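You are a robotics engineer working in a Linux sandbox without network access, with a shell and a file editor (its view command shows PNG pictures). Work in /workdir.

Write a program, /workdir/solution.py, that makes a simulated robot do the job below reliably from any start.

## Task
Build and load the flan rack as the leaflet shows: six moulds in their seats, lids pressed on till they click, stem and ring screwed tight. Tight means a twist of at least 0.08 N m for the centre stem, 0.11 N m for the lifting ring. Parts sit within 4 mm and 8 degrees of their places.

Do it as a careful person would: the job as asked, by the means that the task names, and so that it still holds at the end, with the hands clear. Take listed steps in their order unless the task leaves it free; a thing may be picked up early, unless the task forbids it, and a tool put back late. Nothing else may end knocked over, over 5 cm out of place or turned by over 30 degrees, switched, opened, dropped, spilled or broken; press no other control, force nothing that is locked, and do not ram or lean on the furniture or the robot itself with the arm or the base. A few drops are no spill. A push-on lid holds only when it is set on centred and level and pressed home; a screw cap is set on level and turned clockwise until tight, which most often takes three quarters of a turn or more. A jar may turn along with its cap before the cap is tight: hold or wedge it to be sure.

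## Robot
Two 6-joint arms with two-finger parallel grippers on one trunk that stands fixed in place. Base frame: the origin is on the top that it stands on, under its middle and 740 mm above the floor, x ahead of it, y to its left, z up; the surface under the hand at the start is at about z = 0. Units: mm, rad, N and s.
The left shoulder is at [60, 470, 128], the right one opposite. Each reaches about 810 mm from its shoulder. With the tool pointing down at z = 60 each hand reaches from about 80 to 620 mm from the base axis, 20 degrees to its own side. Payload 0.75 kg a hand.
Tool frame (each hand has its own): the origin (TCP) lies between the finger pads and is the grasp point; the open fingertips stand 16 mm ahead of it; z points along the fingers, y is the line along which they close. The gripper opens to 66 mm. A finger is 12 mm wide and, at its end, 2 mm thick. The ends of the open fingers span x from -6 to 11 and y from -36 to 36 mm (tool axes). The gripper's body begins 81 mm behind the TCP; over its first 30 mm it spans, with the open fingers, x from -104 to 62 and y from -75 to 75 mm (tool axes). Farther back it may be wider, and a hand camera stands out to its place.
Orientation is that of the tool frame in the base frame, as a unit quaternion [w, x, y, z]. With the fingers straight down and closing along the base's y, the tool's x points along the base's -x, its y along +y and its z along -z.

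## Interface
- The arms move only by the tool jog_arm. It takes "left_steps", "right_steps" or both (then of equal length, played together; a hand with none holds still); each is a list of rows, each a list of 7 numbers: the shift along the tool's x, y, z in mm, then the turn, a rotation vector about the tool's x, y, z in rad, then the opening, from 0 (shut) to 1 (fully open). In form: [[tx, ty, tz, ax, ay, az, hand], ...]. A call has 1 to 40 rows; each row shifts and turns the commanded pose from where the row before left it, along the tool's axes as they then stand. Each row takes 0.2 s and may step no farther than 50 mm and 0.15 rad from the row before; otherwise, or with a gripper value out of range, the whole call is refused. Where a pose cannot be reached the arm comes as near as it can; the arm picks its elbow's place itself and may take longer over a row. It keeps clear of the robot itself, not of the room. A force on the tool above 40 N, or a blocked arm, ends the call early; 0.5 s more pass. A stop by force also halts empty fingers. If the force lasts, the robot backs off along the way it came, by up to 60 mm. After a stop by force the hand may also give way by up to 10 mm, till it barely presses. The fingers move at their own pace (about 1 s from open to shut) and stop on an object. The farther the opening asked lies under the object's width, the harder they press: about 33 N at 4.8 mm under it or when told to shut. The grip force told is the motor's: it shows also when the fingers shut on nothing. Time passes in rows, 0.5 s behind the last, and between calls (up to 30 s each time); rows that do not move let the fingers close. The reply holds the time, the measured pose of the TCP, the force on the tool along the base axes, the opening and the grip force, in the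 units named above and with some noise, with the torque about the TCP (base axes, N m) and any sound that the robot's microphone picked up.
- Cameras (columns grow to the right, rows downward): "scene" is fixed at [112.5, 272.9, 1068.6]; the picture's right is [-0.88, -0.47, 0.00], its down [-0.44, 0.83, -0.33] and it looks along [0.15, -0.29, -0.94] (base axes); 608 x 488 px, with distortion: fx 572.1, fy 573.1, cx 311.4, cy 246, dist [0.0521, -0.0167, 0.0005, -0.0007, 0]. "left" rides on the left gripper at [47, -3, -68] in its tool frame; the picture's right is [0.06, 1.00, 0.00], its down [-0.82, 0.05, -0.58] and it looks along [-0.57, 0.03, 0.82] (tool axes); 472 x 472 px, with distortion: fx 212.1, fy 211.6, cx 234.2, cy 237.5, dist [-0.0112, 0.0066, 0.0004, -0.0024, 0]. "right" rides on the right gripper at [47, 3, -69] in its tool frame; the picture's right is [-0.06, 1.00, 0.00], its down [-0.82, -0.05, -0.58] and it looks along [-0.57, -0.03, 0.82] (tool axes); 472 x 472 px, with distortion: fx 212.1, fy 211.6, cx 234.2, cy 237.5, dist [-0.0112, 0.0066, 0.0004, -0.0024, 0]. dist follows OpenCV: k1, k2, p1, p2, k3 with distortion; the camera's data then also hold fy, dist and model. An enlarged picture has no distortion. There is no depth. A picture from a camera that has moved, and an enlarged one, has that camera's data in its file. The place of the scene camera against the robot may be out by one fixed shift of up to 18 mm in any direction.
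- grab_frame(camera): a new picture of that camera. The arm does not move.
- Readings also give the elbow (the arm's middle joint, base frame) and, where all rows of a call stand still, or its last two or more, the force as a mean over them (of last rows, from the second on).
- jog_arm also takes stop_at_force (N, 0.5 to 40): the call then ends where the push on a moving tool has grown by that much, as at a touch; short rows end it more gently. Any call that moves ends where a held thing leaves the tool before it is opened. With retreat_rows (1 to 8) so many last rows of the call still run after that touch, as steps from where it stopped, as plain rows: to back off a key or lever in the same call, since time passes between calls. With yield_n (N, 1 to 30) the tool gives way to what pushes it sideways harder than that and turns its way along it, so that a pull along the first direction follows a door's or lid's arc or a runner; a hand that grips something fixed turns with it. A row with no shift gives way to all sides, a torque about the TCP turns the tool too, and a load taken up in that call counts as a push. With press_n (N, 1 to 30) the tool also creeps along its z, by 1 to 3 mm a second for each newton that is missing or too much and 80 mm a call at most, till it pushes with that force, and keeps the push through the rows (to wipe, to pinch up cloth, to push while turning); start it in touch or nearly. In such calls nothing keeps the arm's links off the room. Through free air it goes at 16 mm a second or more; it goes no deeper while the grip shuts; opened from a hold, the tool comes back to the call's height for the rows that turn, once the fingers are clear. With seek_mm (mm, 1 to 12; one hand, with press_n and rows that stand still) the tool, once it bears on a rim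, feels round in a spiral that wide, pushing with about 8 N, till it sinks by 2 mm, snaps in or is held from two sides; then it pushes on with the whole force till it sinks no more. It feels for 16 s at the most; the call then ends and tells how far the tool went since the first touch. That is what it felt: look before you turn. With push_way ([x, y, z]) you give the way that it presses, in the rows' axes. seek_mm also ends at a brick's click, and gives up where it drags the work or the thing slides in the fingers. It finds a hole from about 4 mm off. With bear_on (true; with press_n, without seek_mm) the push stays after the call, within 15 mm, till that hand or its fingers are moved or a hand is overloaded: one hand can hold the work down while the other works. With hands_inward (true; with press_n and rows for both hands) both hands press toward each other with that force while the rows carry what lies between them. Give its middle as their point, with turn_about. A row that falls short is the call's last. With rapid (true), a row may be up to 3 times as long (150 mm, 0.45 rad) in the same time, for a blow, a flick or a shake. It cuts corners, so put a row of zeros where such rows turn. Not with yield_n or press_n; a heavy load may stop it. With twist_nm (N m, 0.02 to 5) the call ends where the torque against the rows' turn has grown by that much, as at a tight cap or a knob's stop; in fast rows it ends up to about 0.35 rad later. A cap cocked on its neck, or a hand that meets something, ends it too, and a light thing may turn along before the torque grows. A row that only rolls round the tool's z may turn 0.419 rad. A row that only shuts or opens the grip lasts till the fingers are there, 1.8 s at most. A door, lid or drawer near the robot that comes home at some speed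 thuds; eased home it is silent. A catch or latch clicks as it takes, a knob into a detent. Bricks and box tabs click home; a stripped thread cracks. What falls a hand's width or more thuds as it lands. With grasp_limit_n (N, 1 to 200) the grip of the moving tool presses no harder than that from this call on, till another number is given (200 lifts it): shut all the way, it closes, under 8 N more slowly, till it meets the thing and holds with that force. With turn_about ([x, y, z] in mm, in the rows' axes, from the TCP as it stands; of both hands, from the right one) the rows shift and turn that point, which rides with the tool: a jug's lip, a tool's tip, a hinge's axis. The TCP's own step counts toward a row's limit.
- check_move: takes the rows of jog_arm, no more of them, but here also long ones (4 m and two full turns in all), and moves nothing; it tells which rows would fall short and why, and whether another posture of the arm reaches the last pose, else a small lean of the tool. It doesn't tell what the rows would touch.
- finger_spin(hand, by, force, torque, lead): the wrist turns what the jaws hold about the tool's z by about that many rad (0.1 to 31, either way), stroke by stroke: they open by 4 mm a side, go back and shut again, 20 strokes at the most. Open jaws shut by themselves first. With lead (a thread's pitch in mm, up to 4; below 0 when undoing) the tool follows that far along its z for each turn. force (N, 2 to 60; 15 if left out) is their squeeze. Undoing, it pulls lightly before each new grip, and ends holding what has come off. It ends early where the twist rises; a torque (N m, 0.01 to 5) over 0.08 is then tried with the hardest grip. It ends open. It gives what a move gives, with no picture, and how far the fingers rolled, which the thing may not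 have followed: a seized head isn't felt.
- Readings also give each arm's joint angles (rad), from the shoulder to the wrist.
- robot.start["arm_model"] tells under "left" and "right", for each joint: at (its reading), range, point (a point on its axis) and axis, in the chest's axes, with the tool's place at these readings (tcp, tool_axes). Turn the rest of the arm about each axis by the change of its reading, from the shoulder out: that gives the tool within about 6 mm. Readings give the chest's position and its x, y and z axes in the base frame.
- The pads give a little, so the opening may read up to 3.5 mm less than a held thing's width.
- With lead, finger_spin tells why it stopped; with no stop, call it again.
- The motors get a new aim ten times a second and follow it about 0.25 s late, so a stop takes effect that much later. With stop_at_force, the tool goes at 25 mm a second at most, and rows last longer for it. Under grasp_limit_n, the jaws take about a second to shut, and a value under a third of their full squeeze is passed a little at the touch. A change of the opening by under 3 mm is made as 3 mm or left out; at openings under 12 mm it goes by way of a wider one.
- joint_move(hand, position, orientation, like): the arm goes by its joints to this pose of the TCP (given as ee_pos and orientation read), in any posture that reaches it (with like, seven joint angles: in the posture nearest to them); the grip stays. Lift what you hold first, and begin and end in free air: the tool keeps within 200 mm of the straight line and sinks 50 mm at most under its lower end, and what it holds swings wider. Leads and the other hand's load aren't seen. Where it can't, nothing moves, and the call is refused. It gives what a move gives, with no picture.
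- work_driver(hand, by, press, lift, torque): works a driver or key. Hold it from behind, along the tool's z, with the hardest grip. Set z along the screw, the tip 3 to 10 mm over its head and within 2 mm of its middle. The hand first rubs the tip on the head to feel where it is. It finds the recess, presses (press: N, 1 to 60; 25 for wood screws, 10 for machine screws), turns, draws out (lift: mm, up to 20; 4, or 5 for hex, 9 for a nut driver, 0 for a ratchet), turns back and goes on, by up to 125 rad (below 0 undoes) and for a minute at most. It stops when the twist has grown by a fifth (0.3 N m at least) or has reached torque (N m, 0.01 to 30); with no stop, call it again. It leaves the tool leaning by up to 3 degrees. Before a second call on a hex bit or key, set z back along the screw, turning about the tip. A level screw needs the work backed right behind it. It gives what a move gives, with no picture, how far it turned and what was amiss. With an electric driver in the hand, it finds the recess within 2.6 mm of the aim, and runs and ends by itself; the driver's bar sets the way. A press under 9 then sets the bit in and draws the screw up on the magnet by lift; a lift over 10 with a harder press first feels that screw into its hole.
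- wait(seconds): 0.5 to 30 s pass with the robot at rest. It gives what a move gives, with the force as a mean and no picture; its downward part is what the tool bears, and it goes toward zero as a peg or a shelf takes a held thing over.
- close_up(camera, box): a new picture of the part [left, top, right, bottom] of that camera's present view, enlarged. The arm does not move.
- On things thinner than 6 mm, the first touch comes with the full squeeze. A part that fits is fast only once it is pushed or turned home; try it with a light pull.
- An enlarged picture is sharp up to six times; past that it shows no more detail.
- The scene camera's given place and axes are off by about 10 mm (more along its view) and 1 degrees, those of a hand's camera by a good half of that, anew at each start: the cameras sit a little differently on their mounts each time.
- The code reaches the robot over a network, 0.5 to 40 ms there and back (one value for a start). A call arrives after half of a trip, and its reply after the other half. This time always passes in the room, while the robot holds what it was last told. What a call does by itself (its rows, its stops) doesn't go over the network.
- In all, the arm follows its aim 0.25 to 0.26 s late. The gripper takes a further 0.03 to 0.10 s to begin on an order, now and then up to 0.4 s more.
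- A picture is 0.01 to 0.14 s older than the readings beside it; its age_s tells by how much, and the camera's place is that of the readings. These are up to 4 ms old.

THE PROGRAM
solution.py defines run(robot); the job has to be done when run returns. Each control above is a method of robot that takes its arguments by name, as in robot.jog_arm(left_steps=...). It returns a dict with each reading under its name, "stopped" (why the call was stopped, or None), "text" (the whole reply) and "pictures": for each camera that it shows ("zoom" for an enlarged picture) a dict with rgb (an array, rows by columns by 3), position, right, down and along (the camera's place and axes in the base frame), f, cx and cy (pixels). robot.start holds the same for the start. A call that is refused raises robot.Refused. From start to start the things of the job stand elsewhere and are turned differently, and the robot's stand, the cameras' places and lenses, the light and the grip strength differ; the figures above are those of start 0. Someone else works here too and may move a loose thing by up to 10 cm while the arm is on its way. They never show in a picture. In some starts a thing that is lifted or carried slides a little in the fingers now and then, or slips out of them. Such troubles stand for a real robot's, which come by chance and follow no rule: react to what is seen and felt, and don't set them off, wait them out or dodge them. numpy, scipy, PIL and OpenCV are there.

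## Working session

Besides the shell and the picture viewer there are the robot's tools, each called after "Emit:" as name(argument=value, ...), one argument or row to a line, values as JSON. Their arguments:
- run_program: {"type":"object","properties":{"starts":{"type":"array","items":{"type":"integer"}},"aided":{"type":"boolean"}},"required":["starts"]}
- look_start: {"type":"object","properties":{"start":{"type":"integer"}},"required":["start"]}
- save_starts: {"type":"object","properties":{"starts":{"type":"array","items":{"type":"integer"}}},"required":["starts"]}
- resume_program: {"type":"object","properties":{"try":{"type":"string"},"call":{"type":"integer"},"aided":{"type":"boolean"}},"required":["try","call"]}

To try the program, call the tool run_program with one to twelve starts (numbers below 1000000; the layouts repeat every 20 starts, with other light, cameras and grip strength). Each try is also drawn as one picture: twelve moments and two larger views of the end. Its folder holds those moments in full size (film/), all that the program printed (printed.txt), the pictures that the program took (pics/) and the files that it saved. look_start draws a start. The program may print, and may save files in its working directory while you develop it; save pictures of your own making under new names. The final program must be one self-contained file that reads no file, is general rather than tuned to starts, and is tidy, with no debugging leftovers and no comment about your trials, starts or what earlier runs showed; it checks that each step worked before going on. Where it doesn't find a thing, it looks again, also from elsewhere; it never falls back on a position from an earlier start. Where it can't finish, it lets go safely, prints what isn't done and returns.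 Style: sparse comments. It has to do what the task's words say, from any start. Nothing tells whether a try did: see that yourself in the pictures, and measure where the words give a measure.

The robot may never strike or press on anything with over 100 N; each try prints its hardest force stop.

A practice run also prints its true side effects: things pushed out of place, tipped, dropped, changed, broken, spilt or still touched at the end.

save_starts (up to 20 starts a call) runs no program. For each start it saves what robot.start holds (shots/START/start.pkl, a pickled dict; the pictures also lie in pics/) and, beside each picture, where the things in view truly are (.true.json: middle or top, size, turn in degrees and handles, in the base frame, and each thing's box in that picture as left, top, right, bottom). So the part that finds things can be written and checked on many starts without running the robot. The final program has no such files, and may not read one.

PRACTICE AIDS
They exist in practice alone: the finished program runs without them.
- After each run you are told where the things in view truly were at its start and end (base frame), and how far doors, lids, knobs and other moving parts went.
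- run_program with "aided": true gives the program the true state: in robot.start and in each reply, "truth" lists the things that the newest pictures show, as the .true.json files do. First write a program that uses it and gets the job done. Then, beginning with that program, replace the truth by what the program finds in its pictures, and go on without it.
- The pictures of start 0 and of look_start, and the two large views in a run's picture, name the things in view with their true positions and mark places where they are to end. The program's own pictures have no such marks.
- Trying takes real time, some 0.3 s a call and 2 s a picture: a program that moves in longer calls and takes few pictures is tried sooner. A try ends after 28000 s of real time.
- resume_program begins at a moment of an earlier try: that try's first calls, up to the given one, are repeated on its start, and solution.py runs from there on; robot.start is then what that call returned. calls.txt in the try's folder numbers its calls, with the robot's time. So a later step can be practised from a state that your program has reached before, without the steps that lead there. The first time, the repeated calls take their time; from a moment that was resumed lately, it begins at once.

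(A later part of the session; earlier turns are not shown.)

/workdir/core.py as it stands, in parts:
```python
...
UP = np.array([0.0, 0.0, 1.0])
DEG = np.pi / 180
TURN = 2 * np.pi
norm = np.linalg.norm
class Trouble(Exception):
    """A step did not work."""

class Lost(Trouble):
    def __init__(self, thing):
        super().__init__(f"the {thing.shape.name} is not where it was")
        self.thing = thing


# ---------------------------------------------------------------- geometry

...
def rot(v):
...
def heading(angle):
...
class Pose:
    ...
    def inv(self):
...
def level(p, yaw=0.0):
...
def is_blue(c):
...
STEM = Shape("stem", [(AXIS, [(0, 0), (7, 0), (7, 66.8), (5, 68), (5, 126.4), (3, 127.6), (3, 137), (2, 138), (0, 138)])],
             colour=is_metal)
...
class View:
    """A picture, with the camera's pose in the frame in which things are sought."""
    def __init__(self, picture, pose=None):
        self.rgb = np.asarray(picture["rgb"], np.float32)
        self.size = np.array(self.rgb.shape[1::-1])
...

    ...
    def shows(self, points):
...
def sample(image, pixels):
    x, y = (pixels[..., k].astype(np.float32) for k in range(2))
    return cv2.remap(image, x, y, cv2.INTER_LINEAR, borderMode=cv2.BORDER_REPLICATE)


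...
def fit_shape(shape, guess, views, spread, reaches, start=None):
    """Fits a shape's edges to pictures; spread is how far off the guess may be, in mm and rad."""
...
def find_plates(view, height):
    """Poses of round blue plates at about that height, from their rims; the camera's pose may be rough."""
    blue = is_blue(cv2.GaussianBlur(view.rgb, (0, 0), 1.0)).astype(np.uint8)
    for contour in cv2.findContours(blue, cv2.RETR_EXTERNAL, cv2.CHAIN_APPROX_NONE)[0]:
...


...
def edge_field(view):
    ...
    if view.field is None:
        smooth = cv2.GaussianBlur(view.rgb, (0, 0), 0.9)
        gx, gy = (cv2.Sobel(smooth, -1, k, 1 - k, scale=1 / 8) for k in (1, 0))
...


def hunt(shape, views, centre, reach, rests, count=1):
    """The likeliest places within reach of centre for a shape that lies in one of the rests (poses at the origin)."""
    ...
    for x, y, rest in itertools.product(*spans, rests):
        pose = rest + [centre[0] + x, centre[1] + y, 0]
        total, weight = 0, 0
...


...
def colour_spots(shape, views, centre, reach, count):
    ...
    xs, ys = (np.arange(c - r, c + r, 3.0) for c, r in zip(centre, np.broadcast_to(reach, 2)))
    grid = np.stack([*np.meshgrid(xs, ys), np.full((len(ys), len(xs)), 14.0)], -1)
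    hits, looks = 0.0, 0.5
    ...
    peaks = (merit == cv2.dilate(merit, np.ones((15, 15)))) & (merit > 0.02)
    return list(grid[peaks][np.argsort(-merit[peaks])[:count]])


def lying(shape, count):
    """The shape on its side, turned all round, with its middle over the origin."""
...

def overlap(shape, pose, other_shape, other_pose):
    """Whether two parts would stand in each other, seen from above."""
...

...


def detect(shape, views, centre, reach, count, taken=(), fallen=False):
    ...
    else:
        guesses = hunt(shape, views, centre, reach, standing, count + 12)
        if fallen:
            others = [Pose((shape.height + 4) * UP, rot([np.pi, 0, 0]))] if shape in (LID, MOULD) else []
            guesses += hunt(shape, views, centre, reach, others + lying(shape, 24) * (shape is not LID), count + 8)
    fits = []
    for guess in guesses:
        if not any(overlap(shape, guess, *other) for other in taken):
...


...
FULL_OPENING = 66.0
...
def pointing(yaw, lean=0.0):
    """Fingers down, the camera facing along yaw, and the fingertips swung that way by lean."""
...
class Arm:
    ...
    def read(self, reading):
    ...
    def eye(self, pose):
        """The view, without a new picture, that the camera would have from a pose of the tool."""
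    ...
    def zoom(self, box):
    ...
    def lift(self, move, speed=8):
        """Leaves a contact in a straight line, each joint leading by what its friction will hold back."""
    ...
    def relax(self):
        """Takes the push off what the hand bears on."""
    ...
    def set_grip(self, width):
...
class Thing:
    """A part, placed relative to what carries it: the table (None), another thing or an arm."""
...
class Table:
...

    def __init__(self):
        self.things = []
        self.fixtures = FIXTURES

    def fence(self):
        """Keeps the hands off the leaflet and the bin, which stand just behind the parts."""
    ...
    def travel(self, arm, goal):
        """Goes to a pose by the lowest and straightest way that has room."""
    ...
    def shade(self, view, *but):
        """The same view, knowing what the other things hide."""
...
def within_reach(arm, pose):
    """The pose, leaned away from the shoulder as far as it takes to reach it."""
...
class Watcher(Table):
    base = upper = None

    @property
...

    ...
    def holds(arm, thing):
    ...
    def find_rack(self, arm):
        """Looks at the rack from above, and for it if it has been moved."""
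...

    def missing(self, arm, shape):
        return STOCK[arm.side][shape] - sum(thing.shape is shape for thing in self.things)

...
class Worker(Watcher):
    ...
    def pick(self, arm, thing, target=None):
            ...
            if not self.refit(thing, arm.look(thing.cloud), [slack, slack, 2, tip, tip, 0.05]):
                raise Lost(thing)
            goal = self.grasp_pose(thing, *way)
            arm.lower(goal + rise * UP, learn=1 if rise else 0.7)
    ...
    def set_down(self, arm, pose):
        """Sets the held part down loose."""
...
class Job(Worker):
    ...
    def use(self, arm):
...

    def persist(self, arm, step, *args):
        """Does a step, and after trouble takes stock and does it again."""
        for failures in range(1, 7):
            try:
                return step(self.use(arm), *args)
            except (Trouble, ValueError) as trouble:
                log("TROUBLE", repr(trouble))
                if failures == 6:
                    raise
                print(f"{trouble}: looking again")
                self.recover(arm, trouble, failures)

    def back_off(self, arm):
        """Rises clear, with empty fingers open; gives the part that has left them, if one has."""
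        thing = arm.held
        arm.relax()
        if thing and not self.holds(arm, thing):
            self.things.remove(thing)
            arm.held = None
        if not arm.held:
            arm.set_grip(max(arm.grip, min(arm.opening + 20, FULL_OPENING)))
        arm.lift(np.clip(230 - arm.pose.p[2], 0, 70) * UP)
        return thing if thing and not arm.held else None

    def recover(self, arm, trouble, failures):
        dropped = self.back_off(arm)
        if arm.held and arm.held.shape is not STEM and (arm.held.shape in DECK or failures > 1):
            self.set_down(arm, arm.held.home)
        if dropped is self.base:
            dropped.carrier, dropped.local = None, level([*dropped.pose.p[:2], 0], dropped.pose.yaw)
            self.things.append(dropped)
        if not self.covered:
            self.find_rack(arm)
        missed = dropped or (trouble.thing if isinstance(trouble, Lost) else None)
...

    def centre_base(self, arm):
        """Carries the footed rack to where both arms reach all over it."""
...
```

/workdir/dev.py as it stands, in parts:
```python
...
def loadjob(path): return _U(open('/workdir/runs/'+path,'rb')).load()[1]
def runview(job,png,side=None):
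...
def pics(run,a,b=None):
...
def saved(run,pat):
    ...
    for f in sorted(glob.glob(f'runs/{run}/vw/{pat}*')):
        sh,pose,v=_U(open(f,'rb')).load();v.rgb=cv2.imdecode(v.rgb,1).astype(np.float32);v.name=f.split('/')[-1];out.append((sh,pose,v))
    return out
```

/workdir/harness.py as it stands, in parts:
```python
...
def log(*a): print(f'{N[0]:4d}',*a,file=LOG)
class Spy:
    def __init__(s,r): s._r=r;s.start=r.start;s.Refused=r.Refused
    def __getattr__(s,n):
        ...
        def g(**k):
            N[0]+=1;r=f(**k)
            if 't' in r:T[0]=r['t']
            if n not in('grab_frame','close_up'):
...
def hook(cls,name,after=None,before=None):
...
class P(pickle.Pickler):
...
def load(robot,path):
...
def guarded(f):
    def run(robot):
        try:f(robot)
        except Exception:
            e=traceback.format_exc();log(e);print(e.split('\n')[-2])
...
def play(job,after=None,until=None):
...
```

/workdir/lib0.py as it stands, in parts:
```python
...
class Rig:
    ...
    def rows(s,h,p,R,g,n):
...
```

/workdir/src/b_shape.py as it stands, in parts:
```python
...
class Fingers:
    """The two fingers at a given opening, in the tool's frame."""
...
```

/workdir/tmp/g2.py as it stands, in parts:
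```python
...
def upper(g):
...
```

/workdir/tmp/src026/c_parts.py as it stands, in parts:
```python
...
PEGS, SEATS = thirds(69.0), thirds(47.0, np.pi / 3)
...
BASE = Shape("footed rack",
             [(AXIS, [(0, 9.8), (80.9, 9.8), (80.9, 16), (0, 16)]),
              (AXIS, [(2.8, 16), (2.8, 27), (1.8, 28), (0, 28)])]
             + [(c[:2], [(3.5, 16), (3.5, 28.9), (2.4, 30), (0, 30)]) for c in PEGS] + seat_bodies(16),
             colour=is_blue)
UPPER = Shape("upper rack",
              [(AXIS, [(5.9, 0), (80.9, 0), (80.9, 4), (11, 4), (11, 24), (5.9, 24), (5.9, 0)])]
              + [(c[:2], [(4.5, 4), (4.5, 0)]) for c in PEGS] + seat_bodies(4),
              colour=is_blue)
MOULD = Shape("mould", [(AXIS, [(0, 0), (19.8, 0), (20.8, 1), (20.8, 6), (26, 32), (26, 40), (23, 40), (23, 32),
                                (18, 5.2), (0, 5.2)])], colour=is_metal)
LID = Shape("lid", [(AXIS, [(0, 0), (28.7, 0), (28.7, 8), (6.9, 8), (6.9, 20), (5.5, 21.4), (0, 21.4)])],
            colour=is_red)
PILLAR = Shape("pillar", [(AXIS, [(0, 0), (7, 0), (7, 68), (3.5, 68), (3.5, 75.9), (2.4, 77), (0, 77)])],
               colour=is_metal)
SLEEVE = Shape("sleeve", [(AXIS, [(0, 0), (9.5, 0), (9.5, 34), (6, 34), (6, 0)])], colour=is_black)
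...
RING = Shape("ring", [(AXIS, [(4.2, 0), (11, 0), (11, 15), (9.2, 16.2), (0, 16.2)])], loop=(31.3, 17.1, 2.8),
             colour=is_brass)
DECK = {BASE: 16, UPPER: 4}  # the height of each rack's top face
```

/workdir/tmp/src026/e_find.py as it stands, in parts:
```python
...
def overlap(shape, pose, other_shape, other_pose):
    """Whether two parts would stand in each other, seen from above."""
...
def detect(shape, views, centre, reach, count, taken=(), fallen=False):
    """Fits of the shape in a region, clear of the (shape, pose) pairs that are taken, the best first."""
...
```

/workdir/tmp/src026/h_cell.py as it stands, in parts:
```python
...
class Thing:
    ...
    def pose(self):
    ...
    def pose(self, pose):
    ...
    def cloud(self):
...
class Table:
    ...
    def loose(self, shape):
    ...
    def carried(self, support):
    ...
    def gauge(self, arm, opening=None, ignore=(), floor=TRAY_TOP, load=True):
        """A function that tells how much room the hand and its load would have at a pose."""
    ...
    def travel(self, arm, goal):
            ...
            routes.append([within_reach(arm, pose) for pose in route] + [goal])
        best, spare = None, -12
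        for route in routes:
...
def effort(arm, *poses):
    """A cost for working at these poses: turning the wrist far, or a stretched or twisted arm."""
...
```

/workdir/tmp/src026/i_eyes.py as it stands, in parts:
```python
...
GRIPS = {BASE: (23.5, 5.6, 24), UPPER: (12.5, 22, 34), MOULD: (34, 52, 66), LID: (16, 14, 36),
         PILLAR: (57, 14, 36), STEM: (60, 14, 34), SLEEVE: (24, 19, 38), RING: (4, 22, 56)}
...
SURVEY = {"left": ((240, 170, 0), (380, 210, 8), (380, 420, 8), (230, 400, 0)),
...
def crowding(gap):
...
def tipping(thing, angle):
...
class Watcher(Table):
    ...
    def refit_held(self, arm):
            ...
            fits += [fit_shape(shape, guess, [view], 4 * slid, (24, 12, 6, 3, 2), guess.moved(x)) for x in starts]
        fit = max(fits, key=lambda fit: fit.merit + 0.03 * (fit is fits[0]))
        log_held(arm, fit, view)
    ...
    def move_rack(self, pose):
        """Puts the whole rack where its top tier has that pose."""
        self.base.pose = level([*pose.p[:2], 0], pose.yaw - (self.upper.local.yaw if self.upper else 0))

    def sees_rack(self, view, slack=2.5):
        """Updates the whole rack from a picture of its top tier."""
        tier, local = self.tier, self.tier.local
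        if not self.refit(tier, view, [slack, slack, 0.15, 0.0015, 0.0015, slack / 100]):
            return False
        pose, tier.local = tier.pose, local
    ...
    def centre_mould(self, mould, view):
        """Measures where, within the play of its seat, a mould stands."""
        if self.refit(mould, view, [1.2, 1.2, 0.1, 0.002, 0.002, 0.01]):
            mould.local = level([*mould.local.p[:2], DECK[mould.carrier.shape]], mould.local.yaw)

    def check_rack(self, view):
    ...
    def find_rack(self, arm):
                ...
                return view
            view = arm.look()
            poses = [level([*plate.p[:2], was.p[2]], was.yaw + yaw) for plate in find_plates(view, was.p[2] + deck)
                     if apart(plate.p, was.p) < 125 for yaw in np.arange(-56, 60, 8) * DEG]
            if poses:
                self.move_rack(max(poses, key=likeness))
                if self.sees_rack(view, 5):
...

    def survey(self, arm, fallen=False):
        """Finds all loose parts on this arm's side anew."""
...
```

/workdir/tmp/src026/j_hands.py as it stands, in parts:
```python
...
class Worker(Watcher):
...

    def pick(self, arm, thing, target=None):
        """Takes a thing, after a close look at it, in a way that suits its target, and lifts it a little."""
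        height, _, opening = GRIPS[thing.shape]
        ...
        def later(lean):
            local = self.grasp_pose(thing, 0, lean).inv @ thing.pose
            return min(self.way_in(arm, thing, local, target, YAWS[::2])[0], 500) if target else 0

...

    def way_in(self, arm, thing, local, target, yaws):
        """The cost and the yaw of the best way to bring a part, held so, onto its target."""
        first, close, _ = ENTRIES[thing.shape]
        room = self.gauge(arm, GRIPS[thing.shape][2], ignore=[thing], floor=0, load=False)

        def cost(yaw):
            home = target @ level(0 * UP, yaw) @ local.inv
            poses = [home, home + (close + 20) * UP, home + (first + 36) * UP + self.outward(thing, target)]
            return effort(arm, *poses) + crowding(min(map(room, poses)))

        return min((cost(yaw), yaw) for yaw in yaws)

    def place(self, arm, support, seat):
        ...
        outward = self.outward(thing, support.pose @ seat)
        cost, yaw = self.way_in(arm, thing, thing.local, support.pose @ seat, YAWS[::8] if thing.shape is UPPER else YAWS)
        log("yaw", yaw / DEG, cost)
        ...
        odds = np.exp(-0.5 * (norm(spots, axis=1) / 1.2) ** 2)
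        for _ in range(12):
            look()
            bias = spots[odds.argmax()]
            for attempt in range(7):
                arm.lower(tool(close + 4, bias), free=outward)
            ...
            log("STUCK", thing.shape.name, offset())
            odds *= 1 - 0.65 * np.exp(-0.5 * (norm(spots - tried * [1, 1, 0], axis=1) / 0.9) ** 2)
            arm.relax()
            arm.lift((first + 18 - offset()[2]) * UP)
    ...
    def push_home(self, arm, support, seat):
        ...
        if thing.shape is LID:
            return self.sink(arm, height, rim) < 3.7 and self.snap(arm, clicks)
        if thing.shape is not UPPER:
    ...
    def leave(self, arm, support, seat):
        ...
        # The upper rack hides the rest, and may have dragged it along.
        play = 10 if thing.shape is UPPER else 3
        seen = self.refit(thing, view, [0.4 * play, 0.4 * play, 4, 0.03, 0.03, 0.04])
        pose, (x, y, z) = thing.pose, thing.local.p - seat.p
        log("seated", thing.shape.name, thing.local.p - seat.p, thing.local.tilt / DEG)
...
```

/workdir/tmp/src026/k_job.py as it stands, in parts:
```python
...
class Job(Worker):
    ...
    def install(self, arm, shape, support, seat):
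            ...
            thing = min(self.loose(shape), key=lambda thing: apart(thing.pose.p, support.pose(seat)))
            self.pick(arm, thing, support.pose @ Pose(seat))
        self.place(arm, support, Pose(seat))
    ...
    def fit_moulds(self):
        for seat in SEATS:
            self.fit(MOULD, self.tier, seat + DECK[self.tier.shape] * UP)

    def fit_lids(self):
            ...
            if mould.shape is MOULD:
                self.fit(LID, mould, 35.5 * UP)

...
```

```bash
cd /workdir; python3 - <<'EOF'
def sub(f,a,b,n=1):
    s=open('src/'+f).read();assert s.count(a)>=1,(f,a);open('src/'+f,'w').write(s.replace(a,b,n))
sub('c_parts.py',"(18, 5.2), (0, 5.2)]","(18, 5.8), (0, 5.8)]")
sub('c_parts.py',"DECK = {BASE: 16, UPPER: 4}  # the height of each rack's top face","DECK = {BASE: 16, UPPER: 4}  # the height of each rack's top face\nMOULD_FOOT, LID_FOOT = 1.0, 35.2  # how high a mould stands over its deck, and a lid over its mould's foot")
# eyes
sub('i_eyes.py',"key=lambda fit: fit.merit + 0.03 * (fit is fits[0]))","key=lambda fit: fit.score * fit.count * (1.12 if fit is fits[0] else 1))")
sub('i_eyes.py','''        """Puts the whole rack where its top tier has that pose."""
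        self.base.pose = level([*pose.p[:2], 0], pose.yaw - (self.upper.local.yaw if self.upper else 0))
''','''        """Puts the whole rack, level, where its top tier has that pose."""
        top = self.upper.local if self.upper else Pose()
        self.base.pose = level(pose.p - top.p, pose.yaw - top.yaw)
''')
sub('i_eyes.py','''        tier, local = self.tier, self.tier.local
        if not self.refit(tier, view, [slack, slack, 0.15, 0.0015, 0.0015, slack / 100]):
''','''        self.base.pose = self.base.pose + (0.5 - self.base.pose.p[2]) * UP
        tier, local = self.tier, self.tier.local
        if not self.refit(tier, view, [slack, slack, 0.7, 0.002, 0.002, slack / 100]):
''')
sub('i_eyes.py','''        if self.refit(mould, view, [1.2, 1.2, 0.1, 0.002, 0.002, 0.01]):
            mould.local = level([*mould.local.p[:2], DECK[mould.carrier.shape]], mould.local.yaw)
''','''        if self.refit(mould, view, [1.2, 1.2, 0.2, 0.002, 0.002, 0.01], 0.3):
            mould.local = level([*mould.local.p[:2], DECK[mould.carrier.shape] + MOULD_FOOT], mould.local.yaw)
''')
sub('k_job.py',"seat + DECK[self.tier.shape] * UP","seat + (DECK[self.tier.shape] + MOULD_FOOT) * UP")
sub('k_job.py',"35.5 * UP","LID_FOOT * UP")
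# hands
sub('j_hands.py',"def pick(self, arm, thing, target=None):","def pick(self, arm, thing, support=None, seat=None):")
sub('j_hands.py',"in a way that suits its target, and","in a way that suits its seat, and")
sub('j_hands.py',"return min(self.way_in(arm, thing, local, target, YAWS[::2])[0], 500) if target else 0","return min(self.way_in(arm, thing, local, support, seat, YAWS[::2])[0], 500) if support else 0")
sub('k_job.py',"self.pick(arm, thing, support.pose @ Pose(seat))","self.pick(arm, thing, support, Pose(seat))")
sub('j_hands.py','''    def way_in(self, arm, thing, local, target, yaws):
        """The cost and the yaw of the best way to bring a part, held so, onto its target."""
        first, close, _ = ENTRIES[thing.shape]
        room = self.gauge(arm, GRIPS[thing.shape][2], ignore=[thing], floor=0, load=False)

        def cost(yaw):
            home = target @ level(0 * UP, yaw) @ local.inv
            poses = [home, home + (close + 20) * UP, home + (first + 36) * UP + self.outward(thing, target)]
            return effort(arm, *poses) + crowding(min(map(room, poses)))

        return min((cost(yaw), yaw) for yaw in yaws)
''','''    def blindness(self, arm, tool, shape, local, support):
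        """A cost for what the camera would miss, from that pose, of the rack, of a mould and of the held part."""
        view, tier = arm.eye(tool), self.tier
        view.blockers = [(other.shape, other.pose) for other in self.things if isinstance(other.carrier, Thing)
                         and other is not tier and other is not support and other.pose.p[2] > tier.pose.p[2]]
        cost = 30 * (1 - view.shows((tool @ local)(shape.cloud[::4])).mean())
        view.blockers += [(Fingers(GRIPS[shape][1]), tool), (shape, tool @ local)]
        circle = np.array([heading(a) for a in YAWS])
        cost += 40 * max(0.35 - view.shows(tier.pose(BASE.radius * circle + DECK[tier.shape] * UP)).mean(), 0)
        if support.shape is MOULD:
            cost += 30 * max(0.5 - view.shows(support.pose(MOULD.radius * circle + MOULD.height * UP)).mean(), 0)
        return cost

    def way_in(self, arm, thing, local, support, seat, yaws):
        """The cost and the yaw of the best way to bring a part, held so, onto its seat."""
        first, close, _ = ENTRIES[thing.shape]
        room = self.gauge(arm, GRIPS[thing.shape][2], ignore=[thing], floor=0, load=False)
        outward = self.outward(thing, support.pose @ seat)

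        def cost(yaw):
            home = support.pose @ seat @ level(0 * UP, yaw) @ local.inv
            poses = [home, home + (close + 20) * UP, home + (first + 36) * UP + outward]
            total = effort(arm, *poses) + crowding(min(map(room, poses)))
            if total < np.inf and thing.shape is not UPPER:
                looks = [home + (first + 18) * UP + shift for shift in (0, outward)]
                total += np.mean([self.blindness(arm, tool, thing.shape, local, support) for tool in looks])
            return total

        return min((cost(yaw), yaw) for yaw in yaws)
''')
sub('j_hands.py',"self.way_in(arm, thing, thing.local, support.pose @ seat, YAWS[::8]","self.way_in(arm, thing, thing.local, support, seat, YAWS[::8]")
sub('j_hands.py','''        for _ in range(12):
            look()
            bias = spots[odds.argmax()]
''','''        drift = np.zeros(3)
        for _ in range(12):
            look()
            bias = spots[odds.argmax()] - drift
''')
sub('j_hands.py','''            odds *= 1 - 0.65 * np.exp(-0.5 * (norm(spots - tried * [1, 1, 0], axis=1) / 0.9) ** 2)
''','''            drift = (offset() - tried) * [0.5, 0.5, 0]
            odds *= 1 - 0.7 * np.exp(-0.5 * (norm((spots - tried - drift)[:, :2], axis=1) / 1.0) ** 2)
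''')
sub('j_hands.py',"return self.sink(arm, height, rim) < 3.7 and","return self.sink(arm, height, rim) < 3 and")
sub('j_hands.py','''        play = 10 if thing.shape is UPPER else 3
        seen = self.refit(thing, view, [0.4 * play, 0.4 * play, 4, 0.03, 0.03, 0.04])
''','''        play = {UPPER: 10, LID: 5}.get(thing.shape, 3.5)
        spread = [0.4 * play, 0.4 * play, 4, 0.03, 0.03, 0.04]
        seen = self.refit(thing, view, spread) or self.refit(thing, self.inspect(arm, thing), spread)
''')
sub('j_hands.py','''        view = arm.look()
        self.check_rack(view)
        if not self.refit(thing, view, [0.5, 0.5, 2, 0.01, 0.01, 0.1], 0.14):
            raise Trouble(f"the {thing.shape.name} is not in its place")
''','''        view = arm.look()
        self.check_rack(view)
        self.refit(thing, view, [0.5, 0.5, 2, 0.01, 0.01, 0.1], 0.14)
''')
sub('h_cell.py',"best, spare = None, -12","best, spare = None, -12 if ends[0][1] > 0 else -np.inf")
EOF
./build.sh; cat > tmp/blind.py <<'EOF'
from dev import *
import time
np.set_printoptions(precision=0,suppress=True,linewidth=220,floatmode='fixed')
def show(job,arm,thing,support,seat,leans):
    for lean in leans:
        local=job.grasp_pose(thing,0,lean*DEG).inv@thing.pose
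        first=ENTRIES[thing.shape][0];out=job.outward(thing,support.pose@seat);o=[]
        for yaw in YAWS[::2]:
            home=support.pose@seat@level(0*UP,yaw)@local.inv
            o.append(np.mean([job.blindness(arm,home+(first+18)*UP+s,thing.shape,local,support) for s in (0,out)]))
        t=time.time();c,y=job.way_in(arm,thing,local,support,seat,YAWS[::2])
        print(thing.shape.name,lean,np.array(o),f'best {y/DEG/30:.0f} {c:.0f}  {time.time()-t:.1f}s')
job=loadjob('026_start18/ck_moulds2.pkl')
for m in job.carried(job.upper):
    if m.shape is MOULD: show(job,job.right,job.loose(LID)[0],m,Pose(35.2*UP),(13,21))
job=loadjob('026_start18/ck_moulds.pkl')
for m in job.carried(job.base):
    if m.shape is MOULD: show(job,job.right,job.loose(LID)[0],m,Pose(35.2*UP),(13,))
job=loadjob('026_start1/ck_sleeve.pkl');show(job,job.right,job.loose(RING)[0],job.upper,Pose(62*UP),(62,70,82,-62,-82))
job=loadjob('026_start1/ck_upper.pkl');show(job,job.right,job.loose(SLEEVE)[0],job.upper,Pose(24*UP),(0,50,66,82,-50,-82))
job=loadjob('026_start1/ck_lids.pkl')
for p in PEGS:show(job,job.left,job.loose(PILLAR)[0],job.base,Pose(p+16*UP),(0,10))
job=loadjob('026_start1/ck_ring.pkl')
for p in SEATS:show(job,job.left,job.loose(MOULD)[0],job.upper,Pose(p+5*UP),(13,))
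EOF
python3 -m tmp.blind
```

```text
lid 13 [ 6. 11. 11. 11.  7.  8.  8. 13. 13. 10.  9.  9.] best 0 25  0.1s
lid 21 [ 5.  9.  9.  9.  4.  6. 10. 14. 23.  8.  9.  6.] best 0 26  0.1s
lid 13 [ 7. 11. 11. 11.  7.  8. 10. 11. 10. 13. 10.  8.] best 4 26  0.1s
lid 21 [ 5.  9.  9.  9.  5.  6.  9.  8. 15. 12. 11.  6.] best 4 24  0.1s
lid 13 [11. 11.  7.  9.  7.  9. 10.  8.  8.  8.  7. 11.] best 6 28  0.1s
lid 21 [ 9.  9.  4.  6.  8.  8. 17. 13.  8.  6.  5.  9.] best 2 23  0.1s
lid 13 [ 7.  6.  6.  6.  6.  6.  9. 12. 14. 15. 12. 10.] best 1 26  0.1s
lid 13 [ 6.  6.  6.  9. 10. 14. 45. 14. 10.  9.  6.  6.] best 0 23  0.1s
lid 13 [ 6.  6.  6.  9. 12. 12. 16. 12. 10.  7.  6.  6.] best 0 25  0.1s
ring 62 [0. 0. 0. 0. 0. 0. 0. 0. 0. 0. 0. 0.] best 11 3  0.1s
ring 70 [1. 1. 1. 1. 1. 1. 1. 1. 1. 1. 1. 1.] best 11 6  0.1s
ring 82 [6. 6. 6. 6. 6. 6. 6. 6. 6. 6. 6. 6.] best 3 17  0.1s
ring -62 [6. 6. 6. 6. 6. 6. 6. 6. 6. 6. 6. 6.] best 9 8  0.1s
ring -82 [2. 2. 2. 2. 2. 2. 2. 2. 2. 2. 2. 2.] best 9 6  0.1s
sleeve 0 [0. 0. 0. 0. 0. 0. 0. 0. 0. 0. 0. 0.] best 5 6  0.1s
sleeve 50 [0. 0. 0. 0. 0. 0. 0. 0. 0. 0. 0. 0.] best 2 7  0.1s
sleeve 66 [1. 1. 1. 1. 1. 1. 1. 1. 1. 1. 1. 1.] best 3 8  0.1s
sleeve 82 [14. 14. 14. 14. 14. 14. 14. 14. 14. 14. 14. 14.] best 3 32  0.1s
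sleeve -50 [0. 0. 0. 0. 0. 0. 0. 0. 0. 0. 0. 0.] best 5 5  0.1s
sleeve -82 [4. 4. 4. 4. 4. 4. 4. 4. 4. 4. 4. 4.] best 9 12  0.1s
pillar 0 [7. 0. 4. 0. 0. 0. 0. 0. 0. 4. 4. 2.] best 6 2  0.1s
pillar 10 [7. 6. 2. 2. 0. 0. 0. 0. 0. 4. 2. 6.] best 6 2  0.1s
pillar 0 [0. 4. 4. 4. 7. 2. 6. 0. 0. 0. 0. 0.] best 10 1  0.1s
pillar 10 [0. 4. 2. 6. 7. 6. 2. 2. 0. 0. 0. 0.] best 10 2  0.2s
pillar 0 [0. 0. 0. 0. 0. 4. 6. 2. 7. 1. 4. 0.] best 1 12  0.1s
pillar 10 [0. 0. 0. 0. 0. 6. 2. 6. 7. 6. 2. 2.] best 9 9  0.2s
mould 13 [ 7.  9. 13.  5.  7.  6.  0.  0.  0.  0.  0.  8.] best 8 1  0.1s
mould 13 [ 0.  0.  0.  8.  7.  5. 18.  4.  7.  6.  0.  0.] best 11 11  0.1s
mould 13 [ 7.  6.  0.  0.  0.  0.  0.  8.  8.  5. 17.  6.] best 5 5  0.1s
```

```bash
cd /workdir; python3 - <<'EOF'
def sub(f,a,b,n=1):
    s=open('src/'+f).read();assert s.count(a)>=1,(f,a);open('src/'+f,'w').write(s.replace(a,b,n))
sub('j_hands.py',"cost = 30 * (1 - view.shows","cost = 50 * (1 - view.shows")
s=open('src/i_eyes.py').read();i=s.index("    def survey(self, arm, fallen=False):")
s=s[:i]+'''    def scan(self, arm, shift=(0, 0, 0), yaw=0):
        """Pictures of this arm's side of the table."""
        views = []
        arm.grip = FULL_OPENING
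        for x, y, lean in SURVEY[arm.side]:
            self.travel(arm, within_reach(arm, Pose([x, y, 215], pointing(yaw * DEG, lean * DEG)) + shift))
            views += [arm.zoom(box) for box in ((0, 0, 256, 256), (215, 0, 471, 256))]
        return views

    def stands(self, thing, views):
        """Whether pictures, as far as they show its place, bear out where a thing is thought to be."""
        tip = tipping(thing, 0.05)
        fit = fit_shape(thing.shape, thing.pose, [self.shade(view, thing) for view in views], [2, 2, 2, tip, tip, 0.05], (6, 3, 2))
        log("stands", thing.shape.name, thing.pose.p, round(fit.score, 2), fit.count)
        return fit.count < 40 or fit.score > 0.27

    def survey(self, arm, views=()):
        """Finds those loose parts of this arm's side that are missing or no longer where they were."""
        stock, views = STOCK[arm.side], list(views)
        centre = (300, np.sign(arm.chain.shoulder[1]) * 250)
        for shift, yaw in (((0, 0, 0), 0), ((-25, 70, 0), 30), ((-25, -70, 0), -30)):
            views += self.scan(arm, shift, yaw)
            self.things = [thing for thing in self.things
                           if thing.carrier or thing.shape not in stock or self.stands(thing, views)]
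            for fallen, shape in itertools.product((False, True), stock):
                if self.missing(arm, shape) and (not fallen or yaw or arm.side in self.scenery):
                    taken = [(thing.shape, thing.pose) for thing in self.things if not thing.carrier and thing is not self.base]
                    fits = detect(shape, views, centre, (280, 300), self.missing(arm, shape) + 5, taken, fallen)
                    if arm.side in self.scenery:
                        deck = self.tier.pose(DECK[self.tier.shape] * UP)
                        fits += detect(shape, [self.shade(view) for view in views], deck, 80, 3, taken, fallen, deck[2])
                    for fit in sorted(fits, key=lambda fit: -fit.merit):
                        self.confirm(arm, Thing(shape, fit.pose), fit)
            if not any(self.missing(arm, shape) for shape in stock):
                self.scenery.setdefault(arm.side, (views, [(thing.shape, thing.pose) for thing in self.things]))
                return
        raise Trouble("not to be found: " + ", ".join(shape.name for shape in stock if self.missing(arm, shape)))

    def is_scenery(self, arm, thing, score):
        """Whether the first pictures showed the same edges, in a place where no part stood."""
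        views, parts = self.scenery.get(arm.side, ([], []))
        return (not any(overlap(thing.shape, thing.pose, *part) for part in parts)
                and fit_shape(thing.shape, thing.pose, views, [1.5, 1.5, 1.5, 0.02, 0.02, 0.02], (3, 2)).score > 0.7 * score)

    def confirm(self, arm, thing, fit):
        """Adds a find to the things, a doubtful one only after a closer look."""
        def free():
            return not any(other.shape is thing.shape and norm(other.cloud.mean(0) - thing.cloud.mean(0)) < 12
                           or not other.carrier and other is not self.base and overlap(thing.shape, thing.pose, other.shape, other.pose)
                           for other in self.things)

        if fit.merit > 0.12 and self.missing(arm, thing.shape) and free() and not self.is_scenery(arm, thing, fit.score):
            tip = tipping(thing, 0.18)
            if fit.merit > 0.42 or self.refit(thing, self.inspect(arm, thing), [5, 5, 3, tip, tip, 0.15], 0.33) and free():
                self.things.append(thing)
'''
open('tmp/i_new.py','w').write(s)
EOF
grep -n "upper" src/e_find.py | head; grep -h -A12 "survey right" runs/026_start{7,5}/log.txt | cut -c1-70 | head -42; grep -c "refit" runs/026_start7/log.txt
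```

```text
33:    """Fits of the empty footed or upper rack, the best first."""
  87 survey right 
      upper rack [487.7 -60.7   9.0] t0.1 y2 
      lid [ 416.3 -433.3    8.7] t0.2 y0 
      lid [ 406.4 -319.9    8.3] t0.6 y-0 
      lid [ 312.8 -337.2    8.6] t1.3 y-0 
      lid [ 541.4 -373.9    8.6] t0.3 y-0 
      lid [ 329.2 -425.1    8.9] t1.0 y0 
      lid [ 527.5 -278.2    8.8] t0.9 y-0 
      stem [ 494.6 -220.4    7.5] t0.5 y-0 
      sleeve [ 444.7 -232.6    8.7] t0.9 y0 
      ring [ 336.7 -225.5   21.6] t103.1 y-49
  88 CHECKPOINT prepare t=111
  89 travel right [ 240.0 -340.0  215.0] t180.0 y0 miss [0.3 1.1 1.2] 
--
 775 survey right 
      lid [ 457.6 -265.7    8.5] t0.6 y0 
      lid [ 415.9 -433.3    8.9] t0.5 y-0 
      lid [ 540.9 -373.9    8.6] t1.0 y0
 776 travel right [ 458.1 -265.7   79.8] t167.6 y18 miss [-1.7  0.4 -3
 777 refit lid  0.55/256 [ 457.8 -265.0    9.5] t0.1 y0 moved [0.2 0.7
 778 lower right [ 458.0 -265.0   59.8] miss [ 0.2  3.4 -1.2] [ 0.9  0
 779 refit lid  0.53/251 [ 457.4 -265.6    9.1] t0.1 y0 moved [-0.5 -0
 780 lower right [ 457.6 -265.6   35.4] miss [-1.0 -0.2  0.8] [-0.0 -0
 782 lift right [ 0.0  0.0 34.0] miss [-0.5  0.7 -1.4]
 783 held lid   0.55/178 pad [ 1.4 -0.1 11.1] axis [-12.7  -0.0] moved
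 783 yaw 239.99999999999997 16.08850341164239
 784 travel right [274.8   0.3 188.7] t167.2 y14 miss [-0.3 -2.1 -0.6]
--
  93 survey right 
      upper rack [424.9  14.1   7.3] t0.1 y-3 
      lid [ 248.0 -362.0    6.6] t5.6 y0 
      lid [ 413.1 -352.1    6.9] t0.6 y0 
      lid [ 496.4 -364.7    3.0] t9.7 y-0 
      lid [ 241.1 -272.8    9.0] t0.1 y-0 
      lid [ 335.7 -265.9    9.0] t0.2 y-0 
      lid [ 444.6 -245.2    7.9] t0.8 y-0 
      stem [ 435.0 -176.3    5.4] t0.2 y-0 
      sleeve [ 311.7 -184.9    7.1] t0.5 y-0 
      ring [ 186.0 -181.1   20.9] t102.9 y104
  94 CHECKPOINT prepare t=120
  95 travel right [ 240.0 -340.0  215.0] t180.0 y0 miss [ 0.3 -0.6 -1.
176
```

```bash
cd /workdir; cp tmp/i_new.py src/i_eyes.py; python3 - <<'EOF'
def sub(f,a,b,n=1):
    s=open('src/'+f).read();assert s.count(a)>=1,(f,a);open('src/'+f,'w').write(s.replace(a,b,n))
sub('d_see.py','self.rgb = np.asarray(picture["rgb"], np.float32)','self.rgb = np.ascontiguousarray(picture["rgb"], np.uint8)')
sub('d_see.py','borderMode=cv2.BORDER_REPLICATE)','borderMode=cv2.BORDER_REPLICATE).astype(np.float32)')
sub('e_find.py','is_blue(cv2.GaussianBlur(view.rgb, (0, 0), 1.0))','is_blue(cv2.GaussianBlur(np.float32(view.rgb), (0, 0), 1.0))')
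sub('e_find.py','smooth = cv2.GaussianBlur(view.rgb, (0, 0), 0.9)','smooth = cv2.GaussianBlur(np.float32(view.rgb), (0, 0), 0.9)')
sub('e_find.py','np.full((len(ys), len(xs)), 14.0)], -1)','np.full((len(ys), len(xs)), centre[2] + 14.0)], -1)')
sub('e_find.py','pose = rest + [centre[0] + x, centre[1] + y, 0]','pose = rest + centre + [x, y, 0]')
sub('e_find.py','return list(grid[peaks][np.argsort(-merit[peaks])[:count]])','return list(grid[peaks][np.argsort(-merit[peaks])[:count]] - 14 * UP)')
sub('e_find.py','''    else:
        guesses = hunt(shape, views, centre, reach, standing, count + 12)
        if fallen:
            others = [Pose((shape.height + 4) * UP, rot([np.pi, 0, 0]))] if shape in (LID, MOULD) else []
            guesses += hunt(shape, views, centre, reach, others + lying(shape, 24) * (shape is not LID), count + 8)
''','''    else:
        guesses = hunt(shape, views, centre, reach, fallen_rests(shape) if fallen else standing, count + 12)
''')
sub('e_find.py','''def overlap(''','''def fallen_rests(shape):
    if shape is LID:
        return [Pose(21 * UP, rot(UP * yaw) @ rot([148 * DEG, 0, 0])) for yaw in np.arange(12) * TURN / 12]
    return lying(shape, 24) + [Pose((shape.height + 4) * UP, rot([np.pi, 0, 0]))] * (shape is MOULD)


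def overlap(''')
sub('i_eyes.py','centre = (300, np.sign(arm.chain.shoulder[1]) * 250)','centre = np.array([300, np.sign(arm.chain.shoulder[1]) * 250, 0])')
sub('i_eyes.py','''                        deck = self.tier.pose(DECK[self.tier.shape] * UP)
                        fits += detect(shape, [self.shade(view) for view in views], deck, 80, 3, taken, fallen, deck[2])
''','''                        deck = self.tier.pose((DECK[self.tier.shape] - 3) * UP)
                        fits += detect(shape, [self.shade(view, self.tier) for view in views], deck, 80, 3, taken, fallen)
''')
sub('i_eyes.py','''    base = upper = None
''','''    def __init__(self):
        super().__init__()
        self.base = self.upper = None
        self.scenery = {}
''')
sub('i_eyes.py','''        if fit.merit > 0.12 and self.missing(arm, thing.shape) and free() and not self.is_scenery(arm, thing, fit.score):
            tip = tipping(thing, 0.18)
            if fit.merit > 0.42 or''','''        if fit.merit > 0.12 and self.missing(arm, thing.shape) and free() and not self.is_scenery(arm, thing, fit.score):
            log("find", thing.shape.name, thing.pose.p, round(thing.pose.tilt / DEG), round(fit.merit, 2), fit.count)
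            tip = tipping(thing, 0.18)
            if fit.merit > 0.42 or''')
sub('a_base.py','''class Lost(Trouble):
    def __init__(self, thing):
        super().__init__(f"the {thing.shape.name} is not where it was")
        self.thing = thing


''','')
sub('j_hands.py','''                raise Lost(thing)
''','''                self.forget(thing)
                raise Trouble(f"the {thing.shape.name} is not where it was")
''')
sub('i_eyes.py','''    def missing(self, arm, shape):''','''    def forget(self, thing):
        """Marks a part as one to be looked for; the footed rack is looked for near where it was last."""
        if thing is self.base:
            thing.carrier, thing.local = None, level(thing.pose.p * [1, 1, 0], thing.pose.yaw)
        else:
            self.things.remove(thing)

    def missing(self, arm, shape):''')
s=open('src/k_job.py').read();i=s.index("    def persist(");j=s.index("    def centre_base(")
s=s[:i]+'''    def persist(self, arm, step, *args):
        """Does a step, and after trouble takes stock and does it again."""
        for failures in range(7):
            try:
                if failures:
                    self.recover(arm, failures)
                return step(self.use(arm), *args)
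            except (Trouble, ValueError) as trouble:
                log("TROUBLE", repr(trouble))
                if failures == 6:
                    raise
                print(f"{trouble}: looking again")

    def back_off(self, arm):
        """Rises clear, with the fingers open if they are empty."""
        arm.relax()
        if arm.held and not self.holds(arm, arm.held):
            self.forget(arm.held)
            arm.held = None
        if not arm.held:
            arm.set_grip(max(arm.grip, min(arm.opening + 20, FULL_OPENING)))
        arm.lift(np.clip(230 - arm.pose.p[2], 0, 70) * UP)

    def recover(self, arm, failures):
        self.back_off(arm)
        if arm.held and arm.held.shape is not STEM and (arm.held.shape in DECK or failures > 1):
            self.set_down(arm, arm.held.home)
        if not self.covered:
            self.find_rack(arm)
        if any(self.missing(arm, shape) for shape in STOCK[arm.side]):
            self.survey(arm, [arm.look()])

'''+s[j:]
open('src/k_job.py','w').write(s)
s=open('harness.py').read()
s=s.replace("N[0]+=1;r=f(**k)\n","N[0]+=1\n            if N[0]>CAP[0]: raise SystemExit('call cap')\n            r=inject(f,k) if n=='jog_arm' and DROP[0] is not None else f(**k)\n")
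s=s.replace("class Spy:",'''CAP=[1500];DROP=[None];START=int(os.getcwd().split('start')[-1].split('_')[0]) if 'start' in os.getcwd() else 0
RNG=np.random.default_rng(START);PLAN={}
def inject(f,k):
    key=[a for a in k if a.endswith('_steps')][0];rows=k[key];n=min(int(DROP[0]*len(rows)),len(rows)-1);DROP[0]=None
    w=min(1,(HELD[0]+9)/66);f(**{key:rows[:n]+[rows[n][:6]+[w]]+[[0]*6+[w]]*3});r=f(**{key:[[0]*7]});r=dict(r,stopped='INJECTED: the held thing left the tool');log('INJECT',r[key[:-6]+'_ee_pos'],'row',n,len(rows));return r
HELD=[0]
class Spy:''')
s=s.replace("D=[]\n",'''PICKS=[0]
def b_travel(s,arm,goal,*a,**k):
    if arm.held and PICKS[0] in PLAN: DROP[0]=PLAN.pop(PICKS[0]);HELD[0]=GRIPS[arm.held.shape][1]
hook(Table,'travel',None,b_travel)
def b_pick(s,*a,**k): PICKS[0]+=1
hook(Worker,'pick',None,b_pick)
def b_survey(s,arm,views=(),*a,**k):
    if arm.side in s.scenery:
        with open(f'sv_{N[0]}.pkl','wb') as f:P(f).dump((N[0],s))
hook(Watcher,'survey',None,b_survey)
def a_scan(s,r,c,arm,*a,**k):
    if arm.side in s.scenery:
        with open(f'scan_{N[0]}.pkl','wb') as f:P(f).dump((N[0],r))
hook(Watcher,'scan',a_scan)
def v_get(v):
    d=dict(v.__dict__,field=None)
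    if d['rgb'].ndim==3:d['rgb']=cv2.imencode('.jpg',d['rgb'],[cv2.IMWRITE_JPEG_QUALITY,97])[1].ravel();d['packed']=1
    return d
def v_set(v,d):
    v.__dict__.update(d)
    if v.__dict__.pop('packed',0):v.rgb=cv2.imdecode(v.rgb,1)
View.__getstate__=v_get;View.__setstate__=v_set
def v_copy(v):
    w=View.__new__(View);w.__dict__.update(v.__dict__);return w
View.__copy__=v_copy
D=[]
''')
s=s.replace("except Exception:","except (Exception,SystemExit):")
open('harness.py','w').write(s)
s=open('dev.py').read()
s=s.replace("cv2.imdecode(v.rgb,1).astype(np.float32)","cv2.imdecode(v.rgb,1)")
s+='''def v_set(v,d):
    v.__dict__.update(d)
    if v.__dict__.pop('packed',0):v.rgb=cv2.imdecode(v.rgb,1)
View.__setstate__=v_set
import core;core.log=print
'''
open('dev.py','w').write(s)
EOF
./build.sh; cat > solution.py <<'EOF'
import sys; sys.path.insert(0,'/workdir')
from harness import *
@guarded
def run(robot):
    if 100<=START<200:
        for k in RNG.choice(np.arange(1,22),4,replace=False): PLAN[int(k)]=max(0,RNG.uniform(-.3,.9))
        log('PLAN',PLAN)
    play(Job(Spy(robot)),None,None)
EOF
python3 -m pyflakes core.py | grep -v "log" ; df -h /workdir | tail -1; cat > tmp/t1.py <<'EOF'
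from dev import *
import time
S,V,T=survey('008_start7') if False else (None,None,None)
job=loadjob('026_start10/ck_stem.pkl');job.scenery={}
fs=pics('026_start10',0,999);print(len(fs))
import re
# rerun the first survey's detection on saved pictures
for side,shapes in (('left',(MOULD,PILLAR)),('right',(LID,STEM,RING,SLEEVE,UPPER))):
    vs=[]
    for f in fs:
        if 'zoom' in f and int(f.split('/')[-1][:3])<100:
            j=json.load(open(f[:-4]+'.json'))
            if (j['position'][1]>0)==(side=='left') and j['position'][2]>240:
                v=runview(job,f,side)
                if v is not None: vs.append(v)
    vs=vs[:10];print(side,len(vs))
    for sh in shapes:
        t=time.time();F=detect(sh,vs,np.array([300,250 if side=='left' else -250,0]),(280,300),STOCK[side][sh]+2)
        print(sh.name,[(f.pose.p.round().astype(int).tolist(),round(f.merit,2)) for f in F],f'{time.time()-t:.0f}s')
EOF
python3 -m tmp.t1 | sed 's/np.float64//g'
```

```text
/dev/vda        252G  5.8G   76G   8% /
91
left 9
mould [([245, 397, 8], (0.46)), ([322, 378, 9], (0.44)), ([322, 466, 9], (0.43)), ([227, 465, 10], (0.43)), ([418, 378, 9], (0.42)), ([418, 469, 7], (0.35)), ([555, 254, 9], (0.19)), ([552, 448, 8], (0.11))] 3s
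pillar [([413, 291, 9], (0.45)), ([232, 291, 9], (0.41)), ([323, 290, 9], (0.31)), ([547, 118, 0], (0.22)), ([241, 379, 6], (0.22))] 2s
right 10
lid [([331, -391, 3], (0.39)), ([227, -259, 8], (0.36)), ([227, -350, 8], (0.33)), ([420, -386, 0], (0.33)), ([440, -264, 7], (0.33)), ([322, -256, 7], (0.29)), ([559, -53, 7], (0.12)), ([267, -193, 0], (0.04))] 3s
stem [([421, -169, 9], (0.36)), ([563, -108, 5], (0.28)), ([534, -110, 8], (0.25))] 2s
ring [([247, -177, 19], (0.39)), ([599, -16, 15], (0.06))] 1s
sleeve [([508, -368, 9], (0.47)), ([369, -516, 13], (0.07)), ([156, -494, 13], (0.06))] 1s
upper rack [([400, 4, 6], (0.39))] 1s
python3.13: No module named pyflakes
```

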